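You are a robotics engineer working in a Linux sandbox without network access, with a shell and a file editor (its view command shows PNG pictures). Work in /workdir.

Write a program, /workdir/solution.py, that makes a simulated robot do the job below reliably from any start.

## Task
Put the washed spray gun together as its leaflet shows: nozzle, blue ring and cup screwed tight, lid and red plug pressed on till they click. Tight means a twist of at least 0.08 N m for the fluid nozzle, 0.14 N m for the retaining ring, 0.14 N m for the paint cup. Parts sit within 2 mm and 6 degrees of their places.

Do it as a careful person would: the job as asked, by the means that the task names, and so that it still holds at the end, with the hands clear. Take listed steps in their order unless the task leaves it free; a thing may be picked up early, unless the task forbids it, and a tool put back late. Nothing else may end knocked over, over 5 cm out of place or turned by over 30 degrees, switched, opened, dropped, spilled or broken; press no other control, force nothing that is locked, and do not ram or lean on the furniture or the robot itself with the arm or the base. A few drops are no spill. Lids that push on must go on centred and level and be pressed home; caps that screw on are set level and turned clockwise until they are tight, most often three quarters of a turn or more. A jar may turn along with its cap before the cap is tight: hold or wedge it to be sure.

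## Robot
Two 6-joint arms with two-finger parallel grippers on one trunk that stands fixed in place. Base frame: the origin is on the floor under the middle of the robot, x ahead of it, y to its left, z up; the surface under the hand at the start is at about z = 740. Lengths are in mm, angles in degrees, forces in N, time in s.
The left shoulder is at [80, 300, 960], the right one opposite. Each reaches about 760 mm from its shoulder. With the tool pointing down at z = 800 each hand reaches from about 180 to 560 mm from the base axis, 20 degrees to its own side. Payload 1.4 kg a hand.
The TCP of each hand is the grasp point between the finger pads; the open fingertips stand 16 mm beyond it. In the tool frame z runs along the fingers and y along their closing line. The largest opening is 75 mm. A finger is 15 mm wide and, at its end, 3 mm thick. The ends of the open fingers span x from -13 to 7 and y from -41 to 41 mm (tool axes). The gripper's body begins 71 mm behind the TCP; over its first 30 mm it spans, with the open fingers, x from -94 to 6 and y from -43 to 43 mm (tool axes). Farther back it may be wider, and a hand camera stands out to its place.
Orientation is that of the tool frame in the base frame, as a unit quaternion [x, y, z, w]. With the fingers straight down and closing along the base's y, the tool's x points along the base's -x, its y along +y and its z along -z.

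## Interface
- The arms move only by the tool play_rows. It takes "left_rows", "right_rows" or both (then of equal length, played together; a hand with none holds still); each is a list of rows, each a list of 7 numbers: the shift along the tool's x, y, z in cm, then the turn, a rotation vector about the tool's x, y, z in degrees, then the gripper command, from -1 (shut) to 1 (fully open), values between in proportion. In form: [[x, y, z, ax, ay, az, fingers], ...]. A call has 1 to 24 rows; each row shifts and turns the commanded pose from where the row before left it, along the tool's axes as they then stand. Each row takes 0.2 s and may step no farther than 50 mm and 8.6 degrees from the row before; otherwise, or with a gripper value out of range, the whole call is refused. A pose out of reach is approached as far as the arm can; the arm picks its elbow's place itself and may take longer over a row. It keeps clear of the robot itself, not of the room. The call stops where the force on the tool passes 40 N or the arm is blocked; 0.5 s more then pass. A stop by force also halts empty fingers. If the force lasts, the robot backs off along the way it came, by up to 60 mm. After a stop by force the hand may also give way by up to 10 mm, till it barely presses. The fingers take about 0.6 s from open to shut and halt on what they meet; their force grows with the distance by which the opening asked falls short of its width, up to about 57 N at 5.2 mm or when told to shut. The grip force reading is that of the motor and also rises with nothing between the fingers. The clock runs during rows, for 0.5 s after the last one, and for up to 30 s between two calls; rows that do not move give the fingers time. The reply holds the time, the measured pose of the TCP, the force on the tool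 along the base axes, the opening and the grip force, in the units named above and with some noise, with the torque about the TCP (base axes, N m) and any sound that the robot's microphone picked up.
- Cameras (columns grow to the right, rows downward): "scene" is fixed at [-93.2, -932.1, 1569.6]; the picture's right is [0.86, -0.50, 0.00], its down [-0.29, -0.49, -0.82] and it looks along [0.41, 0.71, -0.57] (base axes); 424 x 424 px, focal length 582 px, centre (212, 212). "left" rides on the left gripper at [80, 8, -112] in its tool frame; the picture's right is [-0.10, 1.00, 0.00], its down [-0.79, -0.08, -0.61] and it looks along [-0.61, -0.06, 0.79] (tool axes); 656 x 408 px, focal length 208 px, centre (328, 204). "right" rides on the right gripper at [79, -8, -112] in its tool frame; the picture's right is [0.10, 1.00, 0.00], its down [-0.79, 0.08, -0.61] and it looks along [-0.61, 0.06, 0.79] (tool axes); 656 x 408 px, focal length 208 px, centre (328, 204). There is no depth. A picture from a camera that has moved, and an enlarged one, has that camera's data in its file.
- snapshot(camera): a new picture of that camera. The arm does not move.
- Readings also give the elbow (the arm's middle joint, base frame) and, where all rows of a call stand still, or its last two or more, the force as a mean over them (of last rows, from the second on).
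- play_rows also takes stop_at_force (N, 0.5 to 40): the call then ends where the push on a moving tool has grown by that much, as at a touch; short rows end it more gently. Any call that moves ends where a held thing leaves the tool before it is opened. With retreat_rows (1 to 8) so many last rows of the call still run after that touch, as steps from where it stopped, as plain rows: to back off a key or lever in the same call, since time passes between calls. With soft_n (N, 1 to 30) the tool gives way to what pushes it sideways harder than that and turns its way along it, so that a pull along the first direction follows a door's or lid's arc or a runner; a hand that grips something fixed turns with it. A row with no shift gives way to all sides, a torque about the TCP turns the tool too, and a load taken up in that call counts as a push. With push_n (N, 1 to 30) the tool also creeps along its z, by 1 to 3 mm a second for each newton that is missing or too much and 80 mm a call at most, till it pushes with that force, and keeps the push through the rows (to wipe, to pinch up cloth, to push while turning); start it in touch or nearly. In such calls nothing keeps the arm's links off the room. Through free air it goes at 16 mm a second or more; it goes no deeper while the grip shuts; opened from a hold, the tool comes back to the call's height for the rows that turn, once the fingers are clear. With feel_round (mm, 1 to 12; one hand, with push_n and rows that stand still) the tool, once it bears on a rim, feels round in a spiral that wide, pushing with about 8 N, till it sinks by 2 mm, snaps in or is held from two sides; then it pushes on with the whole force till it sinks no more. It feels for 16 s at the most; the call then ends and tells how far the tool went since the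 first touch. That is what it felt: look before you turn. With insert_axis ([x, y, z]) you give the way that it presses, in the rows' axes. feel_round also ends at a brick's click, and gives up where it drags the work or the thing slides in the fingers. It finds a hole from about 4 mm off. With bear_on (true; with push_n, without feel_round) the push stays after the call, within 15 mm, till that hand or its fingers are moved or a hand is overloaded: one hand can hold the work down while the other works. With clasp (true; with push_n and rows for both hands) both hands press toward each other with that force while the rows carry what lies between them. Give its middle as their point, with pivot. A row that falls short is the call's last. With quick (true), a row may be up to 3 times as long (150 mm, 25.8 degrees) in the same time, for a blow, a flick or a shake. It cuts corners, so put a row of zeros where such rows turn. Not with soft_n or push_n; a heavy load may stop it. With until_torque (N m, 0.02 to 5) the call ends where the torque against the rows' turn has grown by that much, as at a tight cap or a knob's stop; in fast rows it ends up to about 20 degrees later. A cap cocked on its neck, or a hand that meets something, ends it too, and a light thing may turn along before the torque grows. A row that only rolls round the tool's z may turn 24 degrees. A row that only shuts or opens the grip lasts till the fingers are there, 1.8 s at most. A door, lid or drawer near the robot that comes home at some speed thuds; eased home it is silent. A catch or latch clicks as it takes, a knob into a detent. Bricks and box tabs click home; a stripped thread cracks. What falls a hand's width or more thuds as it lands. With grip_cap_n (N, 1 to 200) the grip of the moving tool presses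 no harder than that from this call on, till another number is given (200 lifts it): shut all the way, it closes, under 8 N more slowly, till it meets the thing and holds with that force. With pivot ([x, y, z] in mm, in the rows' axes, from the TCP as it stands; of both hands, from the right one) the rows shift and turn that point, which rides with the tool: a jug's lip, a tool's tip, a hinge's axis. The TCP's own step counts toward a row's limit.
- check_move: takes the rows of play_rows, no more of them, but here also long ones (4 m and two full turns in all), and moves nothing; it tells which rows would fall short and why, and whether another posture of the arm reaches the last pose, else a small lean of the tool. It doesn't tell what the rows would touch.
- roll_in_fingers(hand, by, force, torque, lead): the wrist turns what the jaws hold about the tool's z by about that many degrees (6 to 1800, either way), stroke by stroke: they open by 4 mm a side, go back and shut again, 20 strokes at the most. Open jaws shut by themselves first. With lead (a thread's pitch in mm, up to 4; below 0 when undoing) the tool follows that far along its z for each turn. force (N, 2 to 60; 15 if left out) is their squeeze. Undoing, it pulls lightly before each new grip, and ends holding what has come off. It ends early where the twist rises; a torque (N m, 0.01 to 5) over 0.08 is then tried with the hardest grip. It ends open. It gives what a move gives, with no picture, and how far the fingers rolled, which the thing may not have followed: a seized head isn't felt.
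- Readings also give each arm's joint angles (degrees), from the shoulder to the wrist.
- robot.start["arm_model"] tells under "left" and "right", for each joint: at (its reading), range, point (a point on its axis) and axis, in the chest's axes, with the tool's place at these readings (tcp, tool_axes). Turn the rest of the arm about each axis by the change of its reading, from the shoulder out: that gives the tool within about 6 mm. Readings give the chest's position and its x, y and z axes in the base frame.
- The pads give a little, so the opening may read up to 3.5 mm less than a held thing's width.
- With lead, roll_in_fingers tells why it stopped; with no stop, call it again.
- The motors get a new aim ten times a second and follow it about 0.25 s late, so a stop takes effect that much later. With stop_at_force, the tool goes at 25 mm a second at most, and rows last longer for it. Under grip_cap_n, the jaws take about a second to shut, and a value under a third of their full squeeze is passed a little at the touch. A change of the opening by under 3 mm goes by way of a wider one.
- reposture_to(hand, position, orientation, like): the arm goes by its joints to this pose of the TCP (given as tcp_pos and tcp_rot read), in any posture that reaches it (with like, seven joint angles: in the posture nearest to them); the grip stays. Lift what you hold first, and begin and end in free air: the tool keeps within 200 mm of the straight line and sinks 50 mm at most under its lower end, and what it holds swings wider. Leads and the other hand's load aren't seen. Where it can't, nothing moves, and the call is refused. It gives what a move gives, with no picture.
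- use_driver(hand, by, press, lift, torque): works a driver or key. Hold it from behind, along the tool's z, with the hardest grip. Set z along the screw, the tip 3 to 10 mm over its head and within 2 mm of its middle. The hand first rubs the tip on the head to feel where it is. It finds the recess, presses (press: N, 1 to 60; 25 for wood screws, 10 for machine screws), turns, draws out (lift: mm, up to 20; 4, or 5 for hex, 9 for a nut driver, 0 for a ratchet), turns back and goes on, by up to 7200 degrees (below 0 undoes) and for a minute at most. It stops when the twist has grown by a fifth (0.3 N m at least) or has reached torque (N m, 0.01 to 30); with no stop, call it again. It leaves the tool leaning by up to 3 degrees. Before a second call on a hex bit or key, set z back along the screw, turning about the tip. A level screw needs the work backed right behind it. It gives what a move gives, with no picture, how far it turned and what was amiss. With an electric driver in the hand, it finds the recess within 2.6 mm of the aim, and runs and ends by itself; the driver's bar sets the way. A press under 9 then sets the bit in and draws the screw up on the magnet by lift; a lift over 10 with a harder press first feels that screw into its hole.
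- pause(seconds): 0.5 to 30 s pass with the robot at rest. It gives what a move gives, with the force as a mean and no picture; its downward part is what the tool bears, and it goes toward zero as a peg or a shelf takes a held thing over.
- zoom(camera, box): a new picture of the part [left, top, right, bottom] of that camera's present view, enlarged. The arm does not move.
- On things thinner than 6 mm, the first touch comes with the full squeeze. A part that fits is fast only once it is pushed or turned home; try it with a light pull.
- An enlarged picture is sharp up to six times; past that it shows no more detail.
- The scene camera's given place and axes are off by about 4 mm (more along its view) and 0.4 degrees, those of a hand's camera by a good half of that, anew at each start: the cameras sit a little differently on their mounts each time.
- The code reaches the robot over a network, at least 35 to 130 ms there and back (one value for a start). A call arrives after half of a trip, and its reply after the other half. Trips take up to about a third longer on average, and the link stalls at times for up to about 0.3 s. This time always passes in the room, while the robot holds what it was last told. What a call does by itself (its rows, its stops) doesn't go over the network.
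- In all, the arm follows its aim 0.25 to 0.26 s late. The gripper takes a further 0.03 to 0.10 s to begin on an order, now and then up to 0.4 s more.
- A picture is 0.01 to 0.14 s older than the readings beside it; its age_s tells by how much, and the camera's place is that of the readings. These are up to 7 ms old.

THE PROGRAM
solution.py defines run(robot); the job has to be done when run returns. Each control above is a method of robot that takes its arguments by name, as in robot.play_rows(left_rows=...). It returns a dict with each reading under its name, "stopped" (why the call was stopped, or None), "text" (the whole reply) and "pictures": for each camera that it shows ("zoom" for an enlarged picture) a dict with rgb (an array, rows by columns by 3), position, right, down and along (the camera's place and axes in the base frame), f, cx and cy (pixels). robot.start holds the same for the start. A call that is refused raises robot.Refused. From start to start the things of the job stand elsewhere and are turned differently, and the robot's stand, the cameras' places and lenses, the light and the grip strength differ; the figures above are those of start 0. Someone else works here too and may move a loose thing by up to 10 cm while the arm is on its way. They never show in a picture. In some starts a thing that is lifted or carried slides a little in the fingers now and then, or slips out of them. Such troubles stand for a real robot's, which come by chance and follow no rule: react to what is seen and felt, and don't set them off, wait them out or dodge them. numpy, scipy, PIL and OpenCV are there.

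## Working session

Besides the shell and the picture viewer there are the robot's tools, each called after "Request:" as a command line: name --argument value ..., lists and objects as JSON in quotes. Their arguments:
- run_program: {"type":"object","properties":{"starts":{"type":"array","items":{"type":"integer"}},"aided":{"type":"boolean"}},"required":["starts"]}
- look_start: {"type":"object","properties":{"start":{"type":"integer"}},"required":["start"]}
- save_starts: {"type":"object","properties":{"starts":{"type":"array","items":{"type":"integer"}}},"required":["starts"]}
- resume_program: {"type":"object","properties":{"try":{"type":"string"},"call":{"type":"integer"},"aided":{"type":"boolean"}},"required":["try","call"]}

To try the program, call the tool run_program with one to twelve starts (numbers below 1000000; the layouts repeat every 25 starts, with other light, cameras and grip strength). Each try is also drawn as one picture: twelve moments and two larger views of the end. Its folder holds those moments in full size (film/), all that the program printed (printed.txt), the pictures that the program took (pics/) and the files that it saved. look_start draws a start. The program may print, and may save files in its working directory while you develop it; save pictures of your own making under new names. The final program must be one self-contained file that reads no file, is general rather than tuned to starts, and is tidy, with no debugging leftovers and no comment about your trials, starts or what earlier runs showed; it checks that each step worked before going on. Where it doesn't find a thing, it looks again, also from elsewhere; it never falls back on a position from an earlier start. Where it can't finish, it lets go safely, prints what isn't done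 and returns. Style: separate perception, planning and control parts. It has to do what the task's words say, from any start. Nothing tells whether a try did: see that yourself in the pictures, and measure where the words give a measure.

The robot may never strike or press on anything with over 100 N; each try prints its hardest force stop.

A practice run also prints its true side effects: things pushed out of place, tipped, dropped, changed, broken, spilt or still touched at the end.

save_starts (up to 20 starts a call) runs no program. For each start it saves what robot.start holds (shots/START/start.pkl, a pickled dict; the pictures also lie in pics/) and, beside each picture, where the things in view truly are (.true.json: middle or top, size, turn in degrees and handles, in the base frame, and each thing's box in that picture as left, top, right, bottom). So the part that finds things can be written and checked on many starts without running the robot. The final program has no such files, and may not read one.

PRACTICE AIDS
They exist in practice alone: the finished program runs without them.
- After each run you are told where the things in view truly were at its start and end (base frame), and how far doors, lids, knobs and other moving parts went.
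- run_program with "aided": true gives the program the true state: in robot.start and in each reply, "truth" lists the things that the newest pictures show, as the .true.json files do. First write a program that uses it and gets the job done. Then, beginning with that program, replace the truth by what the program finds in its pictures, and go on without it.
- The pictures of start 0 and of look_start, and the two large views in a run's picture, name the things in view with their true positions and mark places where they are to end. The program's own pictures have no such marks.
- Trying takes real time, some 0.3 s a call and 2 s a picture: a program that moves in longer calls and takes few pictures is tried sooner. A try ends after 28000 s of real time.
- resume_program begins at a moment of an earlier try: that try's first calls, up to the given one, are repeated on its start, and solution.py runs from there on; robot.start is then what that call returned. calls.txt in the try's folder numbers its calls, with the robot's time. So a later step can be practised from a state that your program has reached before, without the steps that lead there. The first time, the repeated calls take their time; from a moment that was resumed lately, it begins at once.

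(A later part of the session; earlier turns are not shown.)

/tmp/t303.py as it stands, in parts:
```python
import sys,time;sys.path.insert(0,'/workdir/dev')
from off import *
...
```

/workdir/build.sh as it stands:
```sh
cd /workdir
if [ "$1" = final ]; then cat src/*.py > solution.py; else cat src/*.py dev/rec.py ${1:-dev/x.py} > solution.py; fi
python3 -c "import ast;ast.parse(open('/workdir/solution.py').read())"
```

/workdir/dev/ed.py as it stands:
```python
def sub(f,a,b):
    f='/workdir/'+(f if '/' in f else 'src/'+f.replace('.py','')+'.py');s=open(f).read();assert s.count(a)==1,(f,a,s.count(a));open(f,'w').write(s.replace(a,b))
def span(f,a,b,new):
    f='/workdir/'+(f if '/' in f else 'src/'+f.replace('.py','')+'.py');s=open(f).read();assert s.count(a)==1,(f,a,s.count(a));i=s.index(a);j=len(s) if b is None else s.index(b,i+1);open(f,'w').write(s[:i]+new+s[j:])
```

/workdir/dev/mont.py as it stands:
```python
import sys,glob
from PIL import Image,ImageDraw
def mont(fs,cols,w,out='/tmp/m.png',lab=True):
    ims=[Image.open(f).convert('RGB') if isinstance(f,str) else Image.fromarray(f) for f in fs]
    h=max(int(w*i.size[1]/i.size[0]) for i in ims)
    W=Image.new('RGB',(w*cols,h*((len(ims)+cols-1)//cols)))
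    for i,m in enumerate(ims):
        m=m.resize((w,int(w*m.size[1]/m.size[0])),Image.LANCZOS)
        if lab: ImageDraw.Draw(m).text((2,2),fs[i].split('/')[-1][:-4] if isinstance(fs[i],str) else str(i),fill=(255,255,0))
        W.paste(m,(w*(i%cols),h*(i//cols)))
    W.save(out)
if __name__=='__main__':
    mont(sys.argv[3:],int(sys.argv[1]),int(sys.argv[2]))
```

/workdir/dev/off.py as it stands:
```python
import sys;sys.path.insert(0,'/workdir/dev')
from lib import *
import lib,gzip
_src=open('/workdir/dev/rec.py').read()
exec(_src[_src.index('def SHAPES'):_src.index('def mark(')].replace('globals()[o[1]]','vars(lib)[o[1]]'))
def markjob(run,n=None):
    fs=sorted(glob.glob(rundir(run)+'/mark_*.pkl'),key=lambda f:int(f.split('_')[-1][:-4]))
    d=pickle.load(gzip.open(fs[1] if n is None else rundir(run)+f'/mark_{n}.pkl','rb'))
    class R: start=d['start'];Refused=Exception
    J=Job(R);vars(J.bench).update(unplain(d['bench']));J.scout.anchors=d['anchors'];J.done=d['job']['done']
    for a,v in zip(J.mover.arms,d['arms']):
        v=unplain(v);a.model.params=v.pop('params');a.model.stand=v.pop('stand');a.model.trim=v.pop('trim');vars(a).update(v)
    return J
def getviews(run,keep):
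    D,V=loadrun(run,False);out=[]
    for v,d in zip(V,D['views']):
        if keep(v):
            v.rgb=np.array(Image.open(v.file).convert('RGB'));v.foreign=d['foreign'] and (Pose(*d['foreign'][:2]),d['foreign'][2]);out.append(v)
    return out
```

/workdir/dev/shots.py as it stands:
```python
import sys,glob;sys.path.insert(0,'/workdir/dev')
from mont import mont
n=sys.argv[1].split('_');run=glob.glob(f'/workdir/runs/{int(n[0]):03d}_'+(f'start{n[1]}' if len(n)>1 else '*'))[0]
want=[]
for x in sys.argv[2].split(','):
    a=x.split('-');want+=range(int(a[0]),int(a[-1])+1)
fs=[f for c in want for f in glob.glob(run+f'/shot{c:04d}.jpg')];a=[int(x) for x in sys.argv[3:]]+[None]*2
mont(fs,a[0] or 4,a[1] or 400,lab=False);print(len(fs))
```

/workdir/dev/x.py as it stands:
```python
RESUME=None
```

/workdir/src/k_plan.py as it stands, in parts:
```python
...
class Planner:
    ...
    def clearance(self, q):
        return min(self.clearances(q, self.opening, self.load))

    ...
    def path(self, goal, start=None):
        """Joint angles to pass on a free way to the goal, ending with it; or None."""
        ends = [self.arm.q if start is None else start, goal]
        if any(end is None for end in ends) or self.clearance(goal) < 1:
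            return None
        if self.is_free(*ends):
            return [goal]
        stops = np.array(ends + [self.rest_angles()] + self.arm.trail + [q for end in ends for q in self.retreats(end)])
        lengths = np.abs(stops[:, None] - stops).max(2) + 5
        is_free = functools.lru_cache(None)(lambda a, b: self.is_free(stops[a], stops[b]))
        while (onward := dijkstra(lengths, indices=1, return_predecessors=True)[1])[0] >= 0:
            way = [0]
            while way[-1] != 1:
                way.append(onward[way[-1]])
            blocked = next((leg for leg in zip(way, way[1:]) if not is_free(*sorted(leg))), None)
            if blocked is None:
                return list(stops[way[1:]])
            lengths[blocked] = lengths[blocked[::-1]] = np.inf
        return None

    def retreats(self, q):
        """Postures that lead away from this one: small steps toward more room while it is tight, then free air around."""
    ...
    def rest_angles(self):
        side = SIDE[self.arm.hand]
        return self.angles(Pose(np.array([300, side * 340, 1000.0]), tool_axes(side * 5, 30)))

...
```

```bash
cd /workdir && cat > /tmp/e.py <<'E'
import sys;sys.path.insert(0,'/workdir/dev')
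from ed import *
sub('k_plan','''        stops = np.array(ends + [self.rest_angles()] + self.arm.trail + [q for end in ends for q in self.retreats(end)])
        lengths = np.abs(stops[:, None] - stops).max(2) + 5
''','''        trail = [q for q in self.arm.trail if self.clearance(q) > 3]
        stops = np.array(ends + trail + [self.rest_angles()] + [q for end in ends for q in self.retreats(end)])
        lengths = np.abs(stops[:, None] - stops).max(2) + 5
        lengths[2:2 + len(trail)] += 1000       # the way that the arm came is the last resort
''')
E
python3 /tmp/e.py; sed -i '/^b.loose\[.ring.\]=body;arm.load=None/,$d' /tmp/t303.py; (timeout 500 python3 /tmp/t303.py | tail -4 &  cat dev/tregr.py | cut -c1-200; wait); grep -v "anchor\|aim_camera\|between_fingers\|way_to_gun: None" runs/058_start300/log.txt | tail -32 | cut -c1-190;  grep -v "anchor\|aim_camera\|between_fingers\|way_to_gun: None" runs/058_start301/log.txt | awk '$1>=232 && $1<=246' | cut -c1-190
```

```text
import sys,os,glob,pickle,gzip
src=sys.argv[1]
s=open('/workdir/dev/lib.py').read().replace('/workdir/src/',src+'/')
import types;lib=types.ModuleType('lib');sys.modules['lib']=lib;sys.path.insert(0,'/workdir/dev');exec(s,vars(lib))
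from off import *
out={}
for run in sorted(glob.glob('/workdir/runs/05[45]_*')):
    key=os.path.basename(run).replace('start','')
    ms=sorted(int(f.split('_')[-1][:-4]) for f in glob.glob(run+'/mark_*.pkl'))
    for m in ms:
        J=markjob(key,m);name=J.to_do[0]
        if name not in J.bench.loose: continue
        F=J.fitter(name);t=time.time();r=F.way_to_gun(J.bench.loose[name])
        g=r and r[1]
        print(key,m,name,r and (r[0].hand,round(tool_heading(g.pose)),round(np.degrees(np.arctan2(g.pose.R[:,2]@level_way(tool_heading(g.pose)),-g.pose.R[2,2]))),round(g.opening),tuple(g.lift.round().
19.057306051254272 right 99.2520028077305 [544.85 -38.62 764.02]
in [array([544.85, -38.62, 799.42])]
out (np.float64(8.215606328526967), np.float64(11.590802717370856)) None 1.221811056137085
out (np.float64(8.215606328526967), np.float64(11.590802717370856)) [array([544.85, -38.62, 799.42]), array([ 300.  , -340.01, 1000.  ]), array([343.09, -36.43, 800.67])] 1.7888503074645996
 719  spot_part: plug right guess [350.09 -28.73 734.87] -> NONE (Fit(plug[350.47 -25.71 734.38] y-0.0 t0.0 s0.34 n232) c0.82) 
 719  spot_fallen: plug [350.09 -28.73 734.87] Fit(plug[354.46 -37.16 742.71] y-7.1 t90.7 s0.83 n229.0) h83 
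 719  way_to_gun: [right Grasp(plug[354.46 -37.16 742.71] y-7.1 t90.7 take 83 lean -16 open 26.0 lift [ 0.   -0.   34.23] put 21 span [-49.  91.])]
 719  pick right Grasp(plug[354.46 -37.16 742.71] y-7.1 t90.7 take 83 lean -16 open 26.0 lift [ 0.   -0.   34.23] put 21 span [-49.  91.])
 722   spot_part: plug right guess [354.46 -37.16 742.71] -> [-0.29 -0.44 -0.74] y-7 s0.82 n242 c0.91 
 726   spot_part: plug right guess [354.18 -37.6  741.97] -> [ 0.27 -0.04  0.72] y-7 s0.76 n239 c0.91 
 727   take: op12.6 F[3.4 3.5 2.1]
 729  pick: None [-113.81  109.18  -69.09] tilt [ 6.82 56.89] F[-1.2 -1.5 -1.9] T0.0 op12.6 
 729  bring
 734   relate: plug [ -2.69  -0.16 107.  ] tilt [ 0.99 -1.08] moved [-0.21  0.15 -0.14] s0.75 n269 
 735  bring: None [-0.38  0.48 93.92] tilt [0.01 0.23] F[ 1.7 -0.1  1.6] T0.0 op12.6 
 735  set_on
 735   line_up 91.40
 739    relate: plug [-1.    0.07 89.84] tilt [-1.    1.14] moved [-0.07 -0.02 -0.16] s0.83 n262 
 739   line_up: None [-1.    0.07 89.84] tilt [-1.    1.14] F[ 3.   0.3 -0.3] T0.01 op12.6 
 743   lower: None [ 0.6  -0.22 83.84] tilt [-0.26  0.25] F[ 0.  -0.6  1.5] T0.0 op12.6 
 745   relate: plug [ 0.08 -0.46 83.13] tilt [-0.25 -0.63] moved [ 0.33 -0.11 -0.3 ] s0.79 n103 
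 745  set_on: None [ 0.08 -0.46 83.13] tilt [-0.25 -0.63] F[ 0.  -0.6  1.5] T0.0 op12.6 
 747  let_go: None  F[-0.8  0.6 -2.6] T0.01 op25.5 
 747  grip_fitted
 747   best_turning: [35 -49.24 90.76]
 753   relate: plug [-0.1  -0.08 83.44] tilt [ 0.05 -0.17] moved [-0.1  -0.08  0.04] s0.72 n442 
 758   take: op12.6 F[-3.4 -1.3  0.4]
 758  grip_fitted: None [-0.05  0.14 83.4 ] tilt [ 0. -0.] F[-3.4 -1.3  0.4] T0.01 op12.6 
 758  press_home
 762      >> heard: snap
 762  press_home: None [ 0.18  0.21 80.23] tilt [-0.34 -0.16] F[-0.5 -0.7  9.6] T0.0 op12.6 
 764  let_go: None  F[-2.8 -0.4 -1.4] T-0.05 op26.3 
 764  is_seated
 767   relate: plug [-0.11  0.05 82.29] tilt [ 0.22 -0.09] moved [-0.11  0.05 -0.11] s0.73 n410 
 767  is_seated: True  F[-2.8 -0.4 -1.4] T-0.05 op26.3 
 769 END cpu 403 ['gasket', 'baffle', 'nozzle', 'air cap', 'ring', 'filter', 'cup', 'strainer', 'lid', 'plug']
 232  strokes: True  F[5.2 1.8 1.7] T0.04 op61.9 
 232  is_seated
 235   relate: cup [ -0.26  -0.12 -12.31] tilt [ 0.01 -0.01] moved [-0.26 -0.12 -0.11] s0.64 n1042 
 235  is_seated: True  F[5.2 1.8 1.7] T0.04 op61.9 
 235 == mark strainer call 235 t None cpu 71
 235 MOUNT strainer 0
 235  all_in_place [ 326.66 -219.55  733.8 ]
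 238   spot_part: strainer right guess [ 326.66 -219.55  733.8 ] -> [-1.47  0.87 -0.12] y-0 s0.85 n471 c0.85 
 239   spot_part: lid right guess [ 355.82 -336.77  733.79] -> [-1.06  1.72  0.17] y-0 s0.83 n524 c0.90 
 239  way_to_gun: [right Grasp(strainer[ 326.66 -219.55  733.8 ] y0.0 t0.0 take 17 lean 30 open 62.0 lift [ 0.   0.  32.5] put 21 span [-49.  91.])]
 239  pick right Grasp(strainer[ 326.66 -219.55  733.8 ] y0.0 t0.0 take 17 lean 30 open 62.0 lift [ 0.   0.  32.5] put 21 span [-49.  91.])
 242   spot_part: strainer right guess [ 326.66 -219.55  733.8 ] -> NONE (Fit(strainer[ 323.1  -219.78  733.34] y-0.0 t0.0 s0.36 n467) c0.90) 
 242   !! pick the strainer is not where it was
 242  !! TROUBLE strainer the strainer is not where it was
 242 recover _ False
 243 == mark strainer call 243 t 437.1 cpu 77
 243 MOUNT strainer 1
 243  survey 1
```

```bash
cd /workdir && python3 dev/shots.py 58_301 238-242 3 500; grep "strainer" runs/058_start301/log.txt | awk '$1>=243 && $1<=320' | grep spot_part | cut -c1-160; sh build.sh final; awk 'length>130{print FILENAME": "FNR": "length}' src/*.py; grep -n "open(\|pickle\|/workdir\|truth\|import " solution.py
```

```text
3
 311    spot_part: strainer right guess [ 275.24 -203.04  734.22] -> [-0.12  0.16  0.13] y-0 s0.68 n445 c0.76 
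 314   spot_part: strainer right guess [ 275.11 -202.88  734.36] -> [-0.11 -0.15  0.09] y0 s0.87 n462 c0.74 
 319   spot_part: strainer right guess [ 275.   -203.03  734.45] -> [-0.12  0.35  0.28] y-0 s0.90 n473 c0.74 
9:import copy
10:import functools
11:import itertools
12:from dataclasses import dataclass, field, replace
14:import cv2
15:import numpy as np
16:from scipy.sparse.csgraph import connected_components, dijkstra
17:from scipy.spatial import ConvexHull
18:from scipy.spatial.transform import Rotation
```

View /tmp/m.png

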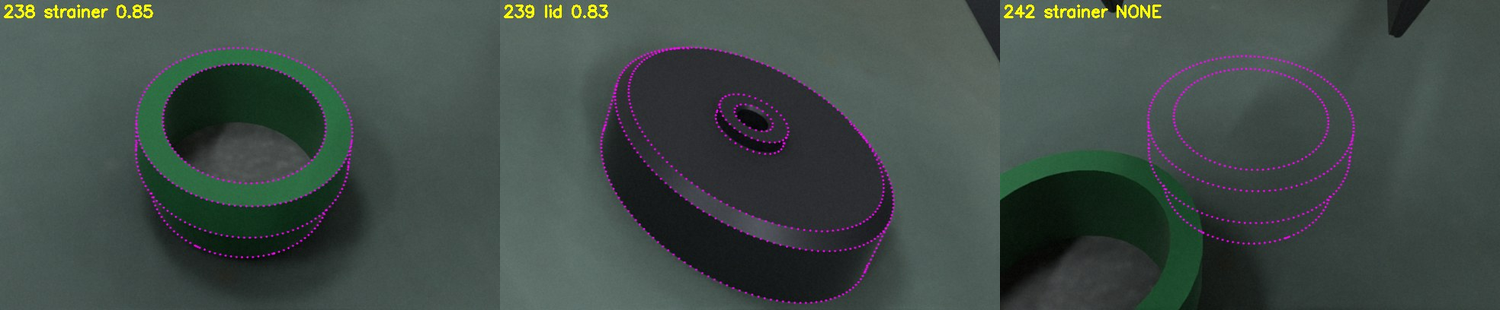

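```bash
cd /workdir && cp -r src old/src_ctx11b && cp solution.py old/final_ctx11b.py && md5sum solution.py && tail -5 solution.py
```

```text
8ebd59fac8ddaf01747a61473ba39f41  solution.py
        self.done.remove(name)


def run(robot):
    Job(robot).carry_out()
```

Request:
run_program --starts '[144,145,146,147,148,149,150,151,152,153,154,155]'

```text
start 144: the program ran to its end; ended at 2197 s after 1183 calls; force stops 0; side effects: none; picture: runs/059_start144/film.png
truly, at the start (base frame, mm): head gasket middle [455.0, 142.0, 758.0], turned -90.0 degrees; air baffle middle [510.0, 85.0, 744.0], turned -105.0 degrees; air cap middle [567.0, 97.0, 757.0], turned -112.0 degrees; stick filter middle [535.0, -235.0, 765.0], turned -90.0 degrees; paint strainer middle [450.0, -187.0, 750.0], turned -118.0 degrees; fluid nozzle middle [395.0, 148.0, 751.0], turned -50.0 degrees; retaining ring middle [619.0, 183.0, 752.0], turned -105.0 degrees; paint cup middle [535.0, -290.0, 790.0], turned -90.0 degrees; cup lid middle [339.0, -202.0, 751.0], turned -92.0 degrees; vent plug middle [620.0, -225.0, 755.0], turned -90.0 degrees; holly diamond middle [500.0, 300.0, 746.0], turned -7.0 degrees; walnut diamond middle [495.0, 370.0, 746.0], turned 5.0 degrees; walnut diamond middle [610.0, 300.0, 746.0], turned 3.0 degrees; holly diamond middle [605.0, 370.0, 746.0], turned -4.0 degrees; padauk square middle [705.0, 295.0, 746.0], turned -95.0 degrees; candle stand top middle [590.0, 545.0, 753.0], turned -90.0 degrees
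truly, at the end (base frame, mm): air cap middle [475.0, -59.0, 930.0], turned -91.0 degrees; retaining ring middle [475.0, -60.0, 908.0], turned -137.0 degrees; paint cup middle [475.0, -145.0, 898.0], turned -70.0 degrees; cup lid middle [475.0, -145.0, 946.0], turned -90.0 degrees; vent plug middle [475.0, -145.0, 960.0], turned -80.0 degrees; walnut diamond middle [495.0, 370.0, 746.0], turned 5.0 degrees; holly diamond middle [500.0, 300.0, 746.0], turned -7.0 degrees; holly diamond middle [605.0, 370.0, 746.0], turned -4.0 degrees; walnut diamond middle [610.0, 300.0, 746.0], turned 3.0 degrees; candle stand top middle [590.0, 545.0, 753.0], turned -90.0 degrees
Could not fit the baffle: the baffle is not where it was
Could not fit the baffle: no hand can get at it
Could not fit the baffle: no hand can get at it
Could not fit the baffle: no hand can get at it
Could not fit the baffle: the baffle is not where it was

start 145: the program ran to its end; ended at 1239 s after 735 calls; force stops 0; side effects: none; picture: runs/059_start145/film.png
truly, at the start (base frame, mm): head gasket middle [455.0, 142.0, 758.0], turned -90.0 degrees; air baffle middle [363.0, 214.0, 744.0], turned -91.0 degrees; air cap middle [598.0, 76.0, 757.0], turned -62.0 degrees; stick filter middle [535.0, -235.0, 765.0], turned -90.0 degrees; paint strainer middle [387.0, -169.0, 750.0], turned -116.0 degrees; fluid nozzle middle [408.0, 107.0, 751.0], turned -95.0 degrees; retaining ring middle [579.0, 227.0, 752.0], turned -87.0 degrees; paint cup middle [535.0, -290.0, 790.0], turned -90.0 degrees; cup lid middle [346.0, -273.0, 751.0], turned -112.0 degrees; vent plug middle [620.0, -225.0, 755.0], turned -90.0 degrees; holly diamond middle [500.0, 300.0, 746.0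], turned -7.0 degrees; walnut diamond middle [495.0, 370.0, 746.0], turned 5.0 degrees; walnut diamond middle [610.0, 300.0, 746.0], turned 3.0 degrees; holly diamond middle [605.0, 370.0, 746.0], turned -4.0 degrees; padauk square middle [705.0, 295.0, 746.0], turned -95.0 degrees; candle stand top middle [590.0, 545.0, 753.0], turned -90.0 degrees
truly, at the end (base frame, mm): air cap middle [474.0, -60.0, 930.0], turned -91.0 degrees; retaining ring middle [475.0, -60.0, 908.0], turned -111.0 degrees; paint cup middle [475.0, -145.0, 899.0], turned -84.0 degrees; cup lid middle [475.0, -145.0, 946.0], turned -96.0 degrees; vent plug middle [475.0, -145.0, 960.0], turned -81.0 degrees; walnut diamond middle [495.0, 370.0, 746.0], turned 5.0 degrees; holly diamond middle [500.0, 300.0, 746.0], turned -7.0 degrees; holly diamond middle [605.0, 370.0, 746.0], turned -4.0 degrees; walnut diamond middle [610.0, 300.0, 746.0], turned 3.0 degrees; candle stand top middle [590.0, 545.0, 753.0], turned -90.0 degrees

start 146: the program ran to its end; ended at 1315 s after 747 calls; force stops 0; side effects: none; picture: runs/059_start146/film.png
truly, at the start (base frame, mm): head gasket middle [455.0, 142.0, 758.0], turned -90.0 degrees; air baffle middle [359.0, 119.0, 744.0], turned -68.0 degrees; air cap middle [527.0, 118.0, 757.0], turned -88.0 degrees; stick filter middle [535.0, -235.0, 765.0], turned -90.0 degrees; paint strainer middle [371.0, -183.0, 750.0], turned -91.0 degrees; fluid nozzle middle [553.0, 205.0, 751.0], turned -88.0 degrees; retaining ring middle [599.0, 143.0, 752.0], turned -78.0 degrees; paint cup middle [535.0, -290.0, 790.0], turned -90.0 degrees; cup lid middle [367.0, -272.0, 751.0], turned -85.0 degrees; vent plug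 middle [620.0, -225.0, 755.0], turned -90.0 degrees; holly diamond middle [500.0, 300.0, 746.0], turned -7.0 degrees; walnut diamond middle [495.0, 370.0, 746.0], turned 5.0 degrees; walnut diamond middle [610.0, 300.0, 746.0], turned 3.0 degrees; holly diamond middle [605.0, 370.0, 746.0], turned -4.0 degrees; padauk square middle [705.0, 295.0, 746.0], turned -95.0 degrees; candle stand top middle [590.0, 545.0, 753.0], turned -90.0 degrees
truly, at the end (base frame, mm): air cap middle [475.0, -60.0, 930.0], turned -89.0 degrees; fluid nozzle middle [475.0, -60.0, 925.0], turned -126.0 degrees; retaining ring middle [475.0, -60.0, 908.0], turned -102.0 degrees; paint cup middle [475.0, -145.0, 899.0], turned -73.0 degrees; cup lid middle [475.0, -145.0, 946.0], turned -69.0 degrees; vent plug middle [475.0, -145.0, 960.0], turned -80.0 degrees; walnut diamond middle [495.0, 370.0, 746.0], turned 5.0 degrees; holly diamond middle [500.0, 300.0, 746.0], turned -7.0 degrees; holly diamond middle [605.0, 370.0, 746.0], turned -4.0 degrees; walnut diamond middle [610.0, 300.0, 746.0], turned 3.0 degrees; candle stand top middle [590.0, 545.0, 753.0], turned -90.0 degrees

start 147: the program ran to its end; ended at 1303 s after 773 calls; force stops 0; side effects: none; picture: runs/059_start147/film.png
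truly, at the start (base frame, mm): head gasket middle [455.0, 142.0, 758.0], turned -90.0 degrees; air baffle middle [549.0, 231.0, 744.0], turned -106.0 degrees; air cap middle [599.0, 22.0, 757.0], turned -106.0 degrees; stick filter middle [535.0, -235.0, 765.0], turned -90.0 degrees; paint strainer middle [389.0, -158.0, 750.0], turned -102.0 degrees; fluid nozzle middle [403.0, 223.0, 751.0], turned -74.0 degrees; retaining ring middle [527.0, 113.0, 752.0], turned -124.0 degrees; paint cup middle [535.0, -290.0, 790.0], turned -90.0 degrees; cup lid middle [372.0, -303.0, 751.0], turned -69.0 degrees; vent plug middle [620.0, -225.0, 755.0], turned -90.0 degrees; holly diamond middle [500.0, 300.0, 746.0], turned -7.0 degrees; walnut diamond middle [495.0, 370.0, 746.0], turned 5.0 degrees; walnut diamond middle [610.0, 300.0, 746.0], turned 3.0 degrees; holly diamond middle [605.0, 370.0, 746.0], turned -4.0 degrees; padauk square middle [705.0, 295.0, 746.0], turned -95.0 degrees; candle stand top middle [590.0, 545.0, 753.0], turned -90.0 degrees
truly, at the end (base frame, mm): head gasket middle [475.0, -60.0, 902.0], turned -110.0 degrees; air baffle middle [475.0, -60.0, 908.0], turned -140.0 degrees; air cap middle [474.0, -60.0, 930.0], turned -91.0 degrees; fluid nozzle middle [475.0, -60.0, 925.0], turned -131.0 degrees; retaining ring middle [475.0, -60.0, 908.0], turned -73.0 degrees; paint cup middle [475.0, -145.0, 899.0], turned -84.0 degrees; cup lid middle [475.0, -145.0, 946.0], turned -49.0 degrees; vent plug middle [475.0, -145.0, 960.0], turned -79.0 degrees; walnut diamond middle [495.0, 370.0, 746.0], turned 5.0 degrees; holly diamond middle [500.0, 300.0, 746.0], turned -7.0 degrees; holly diamond middle [605.0, 370.0, 746.0], turned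 -4.0 degrees; walnut diamond middle [610.0, 300.0, 746.0], turned 3.0 degrees; candle stand top middle [590.0, 545.0, 753.0], turned -90.0 degrees

start 148: the program ran to its end; ended at 1265 s after 733 calls; force stops 0; side effects: none; picture: runs/059_start148/film.png
truly, at the start (base frame, mm): head gasket middle [455.0, 142.0, 758.0], turned -90.0 degrees; air baffle middle [434.0, 220.0, 744.0], turned -96.0 degrees; air cap middle [570.0, 96.0, 757.0], turned -101.0 degrees; stick filter middle [535.0, -235.0, 765.0], turned -90.0 degrees; paint strainer middle [429.0, -262.0, 750.0], turned -107.0 degrees; fluid nozzle middle [567.0, 184.0, 751.0], turned -122.0 degrees; retaining ring middle [634.0, 190.0, 752.0], turned -107.0 degrees; paint cup middle [535.0, -290.0, 790.0], turned -90.0 degrees; cup lid middle [330.0, -194.0, 751.0], turned -84.0 degrees; vent plug middle [620.0, -225.0, 755.0], turned -90.0 degrees; holly diamond middle [500.0, 300.0, 746.0], turned -7.0 degrees; walnut diamond middle [495.0, 370.0, 746.0], turned 5.0 degrees; walnut diamond middle [610.0, 300.0, 746.0], turned 3.0 degrees; holly diamond middle [605.0, 370.0, 746.0], turned -4.0 degrees; padauk square middle [705.0, 295.0, 746.0], turned -95.0 degrees; candle stand top middle [590.0, 545.0, 753.0], turned -90.0 degrees
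truly, at the end (base frame, mm): air baffle middle [475.0, -60.0, 908.0], turned -118.0 degrees; air cap middle [475.0, -59.0, 930.0], turned -89.0 degrees; fluid nozzle middle [475.0, -60.0, 925.0], turned -132.0 degrees; retaining ring middle [475.0, -60.0, 908.0], turned -140.0 degrees; paint cup middle [475.0, -145.0, 899.0], turned -83.0 degrees; cup lid middle [475.0, -145.0, 946.0], turned -85.0 degrees; vent plug middle [475.0, -145.0, 960.0], turned -83.0 degrees; walnut diamond middle [495.0, 370.0, 746.0], turned 5.0 degrees; holly diamond middle [500.0, 300.0, 746.0], turned -7.0 degrees; holly diamond middle [605.0, 370.0, 746.0], turned -4.0 degrees; walnut diamond middle [610.0, 300.0, 746.0], turned 3.0 degrees; candle stand top middle [590.0, 545.0, 753.0], turned -90.0 degrees

start 149: the program ran to its end; ended at 1629 s after 838 calls; force stops 0; side effects: none; picture: runs/059_start149/film.png
truly, at the start (base frame, mm): head gasket middle [455.0, 142.0, 758.0], turned -90.0 degrees; air baffle middle [393.0, 143.0, 744.0], turned -98.0 degrees; air cap middle [524.0, 151.0, 757.0], turned -115.0 degrees; stick filter middle [535.0, -235.0, 765.0], turned -90.0 degrees; paint strainer middle [322.0, -109.0, 750.0], turned -95.0 degrees; fluid nozzle middle [460.0, 84.0, 751.0], turned -83.0 degrees; retaining ring middle [602.0, 124.0, 752.0], turned -121.0 degrees; paint cup middle [535.0, -290.0, 790.0], turned -90.0 degrees; cup lid middle [330.0, -249.0, 751.0], turned -85.0 degrees; vent plug middle [620.0, -225.0, 755.0], turned -90.0 degrees; holly diamond middle [500.0, 300.0, 746.0], turned -7.0 degrees; walnut diamond middle [495.0, 370.0, 746.0], turned 5.0 degrees; walnut diamond middle [610.0, 300.0, 746.0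], turned 3.0 degrees; holly diamond middle [605.0, 370.0, 746.0], turned -4.0 degrees; padauk square middle [705.0, 295.0, 746.0], turned -95.0 degrees; candle stand top middle [590.0, 545.0, 753.0], turned -90.0 degrees
truly, at the end (base frame, mm): air baffle middle [475.0, -60.0, 908.0], turned -116.0 degrees; air cap middle [475.0, -60.0, 930.0], turned -90.0 degrees; retaining ring middle [475.0, -60.0, 908.0], turned -146.0 degrees; paint cup middle [475.0, -145.0, 898.0], turned -74.0 degrees; cup lid middle [475.0, -145.0, 946.0], turned -75.0 degrees; vent plug middle [475.0, -145.0, 960.0], turned -78.0 degrees; walnut diamond middle [495.0, 370.0, 746.0], turned 5.0 degrees; holly diamond middle [500.0, 300.0, 746.0], turned -7.0 degrees; holly diamond middle [605.0, 370.0, 746.0], turned -4.0 degrees; walnut diamond middle [610.0, 300.0, 746.0], turned 3.0 degrees; candle stand top middle [590.0, 545.0, 753.0], turned -90.0 degrees
Could not fit the baffle: the baffle is not where it was

start 150: the program ran to its end; ended at 2996 s after 1101 calls; force stops 0; side effects: none; picture: runs/059_start150/film.png
truly, at the start (base frame, mm): head gasket middle [455.0, 142.0, 758.0], turned -90.0 degrees; air baffle middle [368.0, 195.0, 744.0], turned -90.0 degrees; air cap middle [609.0, 91.0, 757.0], turned -103.0 degrees; stick filter middle [535.0, -235.0, 765.0], turned -90.0 degrees; paint strainer middle [372.0, -153.0, 750.0], turned -53.0 degrees; fluid nozzle middle [651.0, 167.0, 751.0], turned -76.0 degrees; retaining ring middle [553.0, 162.0, 752.0], turned -94.0 degrees; paint cup middle [535.0, -290.0, 790.0], turned -90.0 degrees; cup lid middle [330.0, -319.0, 751.0], turned -71.0 degrees; vent plug middle [620.0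, -225.0, 755.0], turned -90.0 degrees; holly diamond middle [500.0, 300.0, 746.0], turned -7.0 degrees; walnut diamond middle [495.0, 370.0, 746.0], turned 5.0 degrees; walnut diamond middle [610.0, 300.0, 746.0], turned 3.0 degrees; holly diamond middle [605.0, 370.0, 746.0], turned -4.0 degrees; padauk square middle [705.0, 295.0, 746.0], turned -95.0 degrees; candle stand top middle [590.0, 545.0, 753.0], turned -90.0 degrees
truly, at the end (base frame, mm): air cap middle [475.0, -60.0, 930.0], turned -90.0 degrees; stick filter middle [529.0, -118.0, 746.0], turned -36.0 degrees; paint strainer middle [372.0, -153.0, 750.0], turned -53.0 degrees; retaining ring middle [475.0, -60.0, 908.0], turned -117.0 degrees; paint cup middle [557.0, -37.0, 765.0], turned -57.0 degrees; cup lid middle [330.0, -319.0, 751.0], turned -71.0 degrees; vent plug middle [620.0, -225.0, 755.0], turned -90.0 degrees; walnut diamond middle [495.0, 370.0, 746.0], turned 5.0 degrees; holly diamond middle [500.0, 300.0, 746.0], turned -7.0 degrees; holly diamond middle [605.0, 370.0, 746.0], turned -4.0 degrees; walnut diamond middle [610.0, 300.0, 746.0], turned 3.0 degrees; candle stand top middle [590.0, 545.0, 753.0], turned -90.0 degrees
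Could not fit the cup: the cup is not to be seen in the fingers
Could not fit the cup: the cup is not to be seen in the fingers
Could not get clear: the part slipped out of the fingers
Could not fit the cup: no hand can get at it
Could not fit the cup: no hand can get at it
Could not fit the cup: it is not where it was left
Could not fit the cup: the fingers did not get the cup
Could not fit the cup: no hand can get at it
Could not fit the cup: no hand can get at it
Not fitted: cup, strainer, lid, plug

start 151: the program ran to its end; ended at 2701 s after 1163 calls; force stops 7, the hardest at 55 N; side effects: none; picture: runs/059_start151/film.png
truly, at the start (base frame, mm): head gasket middle [455.0, 142.0, 758.0], turned -90.0 degrees; air baffle middle [381.0, 163.0, 744.0], turned -104.0 degrees; air cap middle [569.0, 129.0, 757.0], turned -80.0 degrees; stick filter middle [535.0, -235.0, 765.0], turned -90.0 degrees; paint strainer middle [331.0, -219.0, 750.0], turned -86.0 degrees; fluid nozzle middle [511.0, 225.0, 751.0], turned -83.0 degrees; retaining ring middle [605.0, 232.0, 752.0], turned -81.0 degrees; paint cup middle [535.0, -290.0, 790.0], turned -90.0 degrees; cup lid middle [360.0, -335.0, 751.0], turned -95.0 degrees; vent plug middle [620.0, -225.0, 755.0], turned -90.0 degrees; holly diamond middle [500.0, 300.0, 746.0], turned -7.0 degrees; walnut diamond middle [495.0, 370.0, 746.0], turned 5.0 degrees; walnut diamond middle [610.0, 300.0, 746.0], turned 3.0 degrees; holly diamond middle [605.0, 370.0, 746.0], turned -4.0 degrees; padauk square middle [705.0, 295.0, 746.0], turned -95.0 degrees; candle stand top middle [590.0, 545.0, 753.0], turned -90.0 degrees
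truly, at the end (base frame, mm): air cap middle [475.0, -61.0, 930.0], turned -90.0 degrees; paint strainer middle [331.0, -219.0, 750.0], turned -86.0 degrees; retaining ring middle [475.0, -60.0, 908.0], turned -116.0 degrees; paint cup middle [475.0, -145.0, 902.0], turned -83.0 degrees; cup lid middle [360.0, -335.0, 751.0], turned -95.0 degrees; vent plug middle [620.0, -225.0, 755.0], turned -90.0 degrees; walnut diamond middle [495.0, 370.0, 746.0], turned 5.0 degrees; holly diamond middle [500.0, 300.0, 746.0], turned -7.0 degrees; holly diamond middle [605.0, 370.0, 746.0], turned -4.0 degrees; walnut diamond middle [610.0, 300.0, 746.0], turned 3.0 degrees; candle stand top middle [590.0, 545.0, 753.0], turned -90.0 degrees
Could not fit the nozzle: the part slipped out of the fingers
Could not fit the cup: the cup is not to be seen in the fingers
Could not fit the cup: the cup is not to be seen in the fingers
Could not get clear: a move was stopped
Could not fit the cup: the cup is not where it was
Could not fit the cup: no hand can get at it
Could not fit the cup: no hand can get at it
Could not fit the cup: the cup is not where it was
Could not fit the cup: no hand can get at it
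Could not fit the cup: no hand can get at it
Not fitted: cup, strainer, lid, plug

start 152: the program ran to its end; ended at 1248 s after 739 calls; force stops 0; side effects: none; picture: runs/059_start152/film.png
truly, at the start (base frame, mm): head gasket middle [455.0, 142.0, 758.0], turned -90.0 degrees; air baffle middle [342.0, 75.0, 744.0], turned -121.0 degrees; air cap middle [520.0, 122.0, 757.0], turned -121.0 degrees; stick filter middle [535.0, -235.0, 765.0], turned -90.0 degrees; paint strainer middle [411.0, -245.0, 750.0], turned -89.0 degrees; fluid nozzle middle [523.0, 252.0, 751.0], turned -90.0 degrees; retaining ring middle [608.0, 123.0, 752.0], turned -123.0 degrees; paint cup middle [535.0, -290.0, 790.0], turned -90.0 degrees; cup lid middle [331.0, -303.0, 751.0], turned -83.0 degrees; vent plug middle [620.0, -225.0, 755.0], turned -90.0 degrees; holly diamond middle [500.0, 300.0, 746.0], turned -7.0 degrees; walnut diamond middle [495.0, 370.0, 746.0], turned 5.0 degrees; walnut diamond middle [610.0, 300.0, 746.0], turned 3.0 degrees; holly diamond middle [605.0, 370.0, 746.0], turned -4.0 degrees; padauk square middle [705.0, 295.0, 746.0], turned -95.0 degrees; candle stand top middle [590.0, 545.0, 753.0], turned -90.0 degrees
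truly, at the end (base frame, mm): air cap middle [475.0, -59.0, 930.0], turned -90.0 degrees; fluid nozzle middle [475.0, -60.0, 925.0], turned -150.0 degrees; retaining ring middle [475.0, -60.0, 908.0], turned -146.0 degrees; paint cup middle [475.0, -145.0, 899.0], turned -84.0 degrees; cup lid middle [475.0, -145.0, 946.0], turned -71.0 degrees; vent plug middle [475.0, -145.0, 960.0], turned -78.0 degrees; walnut diamond middle [495.0, 370.0, 746.0], turned 5.0 degrees; holly diamond middle [500.0, 300.0, 746.0], turned -7.0 degrees; holly diamond middle [605.0, 370.0, 746.0], turned -4.0 degrees; walnut diamond middle [610.0, 300.0, 746.0], turned 3.0 degrees; candle stand top middle [590.0, 545.0, 753.0], turned -90.0 degrees

start 153: the program ran to its end; ended at 1478 s after 780 calls; force stops 0; side effects: none; picture: runs/059_start153/film.png
truly, at the start (base frame, mm): head gasket middle [455.0, 142.0, 758.0], turned -90.0 degrees; air baffle middle [424.0, 82.0, 744.0], turned -81.0 degrees; air cap middle [565.0, 119.0, 757.0], turned -128.0 degrees; stick filter middle [535.0, -235.0, 765.0], turned -90.0 degrees; paint strainer middle [409.0, -179.0, 750.0], turned -114.0 degrees; fluid nozzle middle [506.0, 139.0, 751.0], turned -119.0 degrees; retaining ring middle [714.0, 126.0, 752.0], turned -115.0 degrees; paint cup middle [535.0, -290.0, 790.0], turned -90.0 degrees; cup lid middle [333.0, -321.0, 751.0], turned -63.0 degrees; vent plug middle [620.0, -225.0, 755.0], turned -90.0 degrees; holly diamond middle [500.0, 300.0, 746.0], turned -7.0 degrees; walnut diamond middle [495.0, 370.0, 746.0], turned 5.0 degrees; walnut diamond middle [610.0, 300.0, 746.0], turned 3.0 degrees; holly diamond middle [605.0, 370.0,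 746.0], turned -4.0 degrees; candle stand top middle [590.0, 545.0, 753.0], turned -90.0 degrees; padauk square middle [705.0, 295.0, 746.0], turned -95.0 degrees
truly, at the end (base frame, mm): air cap middle [475.0, -60.0, 930.0], turned -89.0 degrees; retaining ring middle [475.0, -60.0, 908.0], turned -136.0 degrees; paint cup middle [475.0, -145.0, 899.0], turned -84.0 degrees; cup lid middle [475.0, -145.0, 946.0], turned -37.0 degrees; vent plug middle [475.0, -145.0, 960.0], turned -82.0 degrees; walnut diamond middle [495.0, 370.0, 746.0], turned 5.0 degrees; holly diamond middle [500.0, 300.0, 746.0], turned -7.0 degrees; holly diamond middle [605.0, 370.0, 746.0], turned -4.0 degrees; walnut diamond middle [610.0, 300.0, 746.0], turned 3.0 degrees; candle stand top middle [590.0, 545.0, 753.0], turned -90.0 degrees

start 154: the program ran to its end; ended at 1453 s after 817 calls; force stops 0; side effects: none; picture: runs/059_start154/film.png
truly, at the start (base frame, mm): head gasket middle [455.0, 142.0, 758.0], turned -90.0 degrees; air baffle middle [348.0, 183.0, 744.0], turned -57.0 degrees; air cap middle [605.0, 106.0, 757.0], turned -63.0 degrees; stick filter middle [535.0, -235.0, 765.0], turned -90.0 degrees; paint strainer middle [421.0, -142.0, 750.0], turned -103.0 degrees; retaining ring middle [522.0, 114.0, 752.0], turned -119.0 degrees; paint cup middle [535.0, -290.0, 790.0], turned -90.0 degrees; cup lid middle [384.0, -254.0, 751.0], turned -95.0 degrees; vent plug middle [620.0, -225.0, 755.0], turned -90.0 degrees; holly diamond middle [500.0, 300.0, 746.0], turned -7.0 degrees; walnut diamond middle [495.0, 370.0, 746.0], turned 5.0 degrees; walnut diamond middle [610.0, 300.0, 746.0], turned 3.0 degrees; holly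 diamond middle [605.0, 370.0, 746.0], turned -4.0 degrees; padauk square middle [705.0, 295.0, 746.0], turned -95.0 degrees; candle stand top middle [590.0, 545.0, 753.0], turned -90.0 degrees; padauk square middle [705.0, 373.0, 746.0], turned -88.0 degrees
truly, at the end (base frame, mm): air cap middle [475.0, -60.0, 930.0], turned -90.0 degrees; fluid nozzle middle [475.0, -60.0, 925.0], turned -86.0 degrees; retaining ring middle [475.0, -60.0, 908.0], turned -83.0 degrees; paint cup middle [475.0, -145.0, 899.0], turned -85.0 degrees; cup lid middle [475.0, -145.0, 946.0], turned -83.0 degrees; vent plug middle [475.0, -145.0, 960.0], turned -84.0 degrees; walnut diamond middle [495.0, 370.0, 746.0], turned 5.0 degrees; holly diamond middle [500.0, 300.0, 746.0], turned -7.0 degrees; holly diamond middle [605.0, 370.0, 746.0], turned -4.0 degrees; walnut diamond middle [610.0, 300.0, 746.0], turned 3.0 degrees; candle stand top middle [590.0, 545.0, 753.0], turned -90.0 degrees
Could not fit the nozzle: the nozzle is not where it was

start 155: the program ran to its end; ended at 1272 s after 751 calls; force stops 0; side effects: none; picture: runs/059_start155/film.png
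truly, at the start (base frame, mm): head gasket middle [455.0, 142.0, 758.0], turned -90.0 degrees; air baffle middle [340.0, 205.0, 744.0], turned -130.0 degrees; air cap middle [631.0, 118.0, 757.0], turned -99.0 degrees; stick filter middle [535.0, -235.0, 765.0], turned -90.0 degrees; paint strainer middle [331.0, -146.0, 750.0], turned -88.0 degrees; fluid nozzle middle [535.0, 191.0, 751.0], turned -117.0 degrees; retaining ring middle [543.0, 133.0, 752.0], turned -122.0 degrees; paint cup middle [535.0, -290.0, 790.0], turned -90.0 degrees; cup lid middle [421.0, -319.0, 751.0], turned -80.0 degrees; vent plug middle [620.0, -225.0, 755.0], turned -90.0 degrees; holly diamond middle [500.0, 300.0, 746.0], turned -7.0 degrees; walnut diamond middle [495.0, 370.0, 746.0], turned 5.0 degrees; walnut diamond middle [610.0, 300.0, 746.0], turned 3.0 degrees; holly diamond middle [605.0, 370.0, 746.0], turned -4.0 degrees; candle stand top middle [590.0, 545.0, 753.0], turned -90.0 degrees; padauk square middle [705.0, 295.0, 746.0], turned -95.0 degrees
truly, at the end (base frame, mm): air cap middle [475.0, -61.0, 930.0], turned -91.0 degrees; fluid nozzle middle [475.0, -60.0, 925.0], turned -145.0 degrees; retaining ring middle [475.0, -60.0, 908.0], turned -124.0 degrees; paint cup middle [475.0, -145.0, 899.0], turned -85.0 degrees; cup lid middle [475.0, -145.0, 946.0], turned -54.0 degrees; vent plug middle [475.0, -145.0, 960.0], turned -83.0 degrees; walnut diamond middle [495.0, 370.0, 746.0], turned 5.0 degrees; holly diamond middle [500.0, 300.0, 746.0], turned -7.0 degrees; holly diamond middle [605.0, 370.0, 746.0], turned -4.0 degrees; walnut diamond middle [610.0, 300.0, 746.0], turned 3.0 degrees; candle stand top middle [590.0, 545.0, 753.0], turned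 -90.0 degrees
```

```bash
cd /workdir; for s in 150 151; do ls runs/059_start$s/pics/*.png | wc -l; done; head -3 runs/059_start150/calls.txt | cut -c1-200; grep -n "grip_cap_n.: 40\|grip_cap_n=40\|grip_cap_n 40" runs/059_start150/calls.txt | cut -c1-200 | head; ls runs/059_start150/pics | sed -n 200,206p; cat dev/mont.py; cat src/g_close.py
```

```text
394
404
1 1.0 s play_rows
2 3.5 s play_rows
3 3.6 s snapshot
1129_right.png
1131_right.json
1131_right.png
1133_right.json
1133_right.png
1135_right.json
1135_right.png
import sys,glob
from PIL import Image,ImageDraw
def mont(fs,cols,w,out='/tmp/m.png',lab=True):
    ims=[Image.open(f).convert('RGB') if isinstance(f,str) else Image.fromarray(f) for f in fs]
    h=max(int(w*i.size[1]/i.size[0]) for i in ims)
    W=Image.new('RGB',(w*cols,h*((len(ims)+cols-1)//cols)))
    for i,m in enumerate(ims):
        m=m.resize((w,int(w*m.size[1]/m.size[0])),Image.LANCZOS)
        if lab: ImageDraw.Draw(m).text((2,2),fs[i].split('/')[-1][:-4] if isinstance(fs[i],str) else str(i),fill=(255,255,0))
        W.paste(m,(w*(i%cols),h*(i//cols)))
    W.save(out)
if __name__=='__main__':
    mont(sys.argv[3:],int(sys.argv[1]),int(sys.argv[2]))


# =====================================================================================
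# Perception: close looks
# =====================================================================================

FAIR_SUPPORT = 0.42     # the share of an outline that has to lie on edges
GOOD_SUPPORT = 0.56     # the share that leaves no doubt


def colour_match(view, palette, part, body, others):
    """The share of the part's bulk that has its colour."""
    blob, angles = body.lies and part.side or part.blob, np.radians(np.arange(0, 360, 20))
    radii, heights = np.linspace(max(blob.hole, blob.radius / 2), blob.radius, 3), np.linspace(blob.low, blob.high, 4)
    points = body.pose.out([(r * np.cos(a), r * np.sin(a), z) for a in angles for r in radii for z in heights])
    points = points[in_sight(view, points, others)]
    if len(points) < 10:
        return 0.0
    return float(sample(colour_shares(view, palette, [blob.colour])[0], view.project(points)[0][None]).mean())


def disc(place, radius, height):
    return Body(Shape([(0, 0), (radius, 0), (radius, height), (0, height)], rims=()), upright(place))


def straightened(body):
    """The body upright, if it nearly is."""
    return body.turned(swing(body.axis, UP)) if body.tilt < 6 else body


def in_holder(part, body, table):
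    return bool(part.holder) and not body.lies and body.pose.p[2] > table + part.holder[0] / 2


def spot_part(view, palette, part, guess, span, table, others):
    """The fit of the part where it rests much as the guess does, and within the span of it; or None."""
    if in_holder(part, guess, table):
        others = others + [disc([*guess.pose.p[:2], table], 40, part.holder[1])]
    body = search([view], guess.turns(UP, (0, -8, 8)) if guess.lies else guess.spins(), (span, span, 0), others)
    if np.linalg.norm(body.middle - guess.middle) > 5:      # its outline is another there
        body = search([view], [body], (span / 2, span / 2, 0), others)
    tilt = 3 if guess.tilt > 1 or in_holder(part, guess, table) else 0
    fit = refine([view], body, [2, 2, 1, tilt, tilt, 5], others)
    if fit.support < FAIR_SUPPORT or fit.count < 60 or span > 4 and colour_match(view, palette, part, fit.body, others) < 0.25:
        return None
    return replace(fit, body=straightened(fit.body))


def resting_bodies(part, place):
    """The part with its middle over a place on the table, in all the ways in which it may stand, lean or lie."""
    standing = Body(part.shape, upright(place))
    bodies = [standing.turned(tilt * level_way(heading)) for tilt in range(0, 46 if part.flat else 181, 15)
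              for heading in np.linspace(0, 360, 1 + int(30 * np.sin(tilt * RAD)), endpoint=False)]
    return [spun for body in bodies for spun in body.shifted(UP * (place[2] - body.lowest)).spins(max(part.shape.period / 5, 20))]


def spot_fallen(views, palettes, part, place, span, others):
    """The fit of the part near a place on the table, however it has come to rest, from views from two sides; or None."""
    fits, span = [], span + 3 + part.shape.reach / 4
    for body in best_places(views, resting_bodies(part, place), (span, span, 24), others, fineness=11)[:12]:
        for step, fineness in ((7, 16), (4, 22), (2, 28)):
            trials = [near for axis in np.eye(3) for near in body.turns(axis, (-step, step))] + body.spins(15)
            body = best_places(views, trials, (step * max(part.shape.reach / 35, 0.6),) * 3, others, fineness)[0]
        body = refine(views, body, [2, 2, 2, 6, 6, 8], others, reach=2.0).body
        singly = [refine([view], body, [1, 1, 1, 2, 2, 3], others) for view in views]
        support, count = np.mean([(fit.support, fit.count) for fit in singly], 0)
        colour = np.mean([colour_match(view, palettes[view.hand], part, body, others) for view in views])
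        sunk, ray = max(place[2] - body.lowest, 0), np.mean([view.camera.p for view in views], 0) - body.middle
        if support > FAIR_SUPPORT and count > 60 and colour > 0.25 and sunk < 7:
            fits.append(Fit(straightened(body.shifted(ray * sunk / ray[2])), support, count))
    return max(fits, key=lambda fit: fit.support, default=None)


def spot_place(views, shape, guess):
    """A place on the gun, from views on both sides of it."""
    body = search(views, [Body(shape, upright(guess))], (16, 16, 10))
    fits = [refine([view], search([view], [body], (2, 2, 2)), [1, 1, 1, 0, 0, 0]) for view in views]
    middles = np.array([fit.body.middle for fit in fits])
    rays = unit(middles - [view.camera.p for view in views])
    firm = np.eye(3) - 0.97 * rays[:, :, None] * rays[:, None]
    middle = np.linalg.solve(firm.sum(0), (firm @ middles[..., None]).sum(0))[:, 0]
    return Fit(Body(shape, upright(middle - shape.middle)), min(fit.support for fit in fits), min(fit.count for fit in fits))


def anchor(view, place, span, others):
    """Shifts the view across its line of sight, till it shows the place where that is known to be. Returns the shift, or None.

    span: how far the view is likely to be off; a fit from farther away has to be clearly better.
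    """
    ray = unit(place.middle - view.camera.p)
    across = np.eye(3) - np.outer(ray, ray)
    shifts = [across @ (search([view], [place], (reach,) * 3, others).pose.p - place.pose.p) for reach in (span, 11)]
    near, far = (refine([view], place.shifted(shift), [1, 1, 1, 0, 0, 0], others, reach=1.0) for shift in shifts)
    fit = far if far.support > near.support + 0.1 else near
    if fit.support < FAIR_SUPPORT or fit.count < 40:
        return None
    shift = across @ (place.pose.p - fit.body.pose.p)
    view.camera, view.tool = view.camera.shifted(shift), view.tool.shifted(shift)
    return shift


def relate(views, trials, spans, others, heading=0.0):
    """Fits a part that is about as one of the trial bodies, most likely as the first."""
    starts = trials[0], search(views, trials, spans, others, heading)
    expected, found = (refine(views, body, [2, 2, 2, 3, 3, 5], others, reach=2.0) for body in starts)
    return found if found.support > expected.support + 0.03 else expected


def between_fingers(tool, body):
    """Whether a body lies as the pads must have it: midway between them, and square to them."""
    return abs(tool.into(body.middle)[1]) < 3 and abs(body.axis @ tool.R[:, 1]) < np.sin(8 * RAD)
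```

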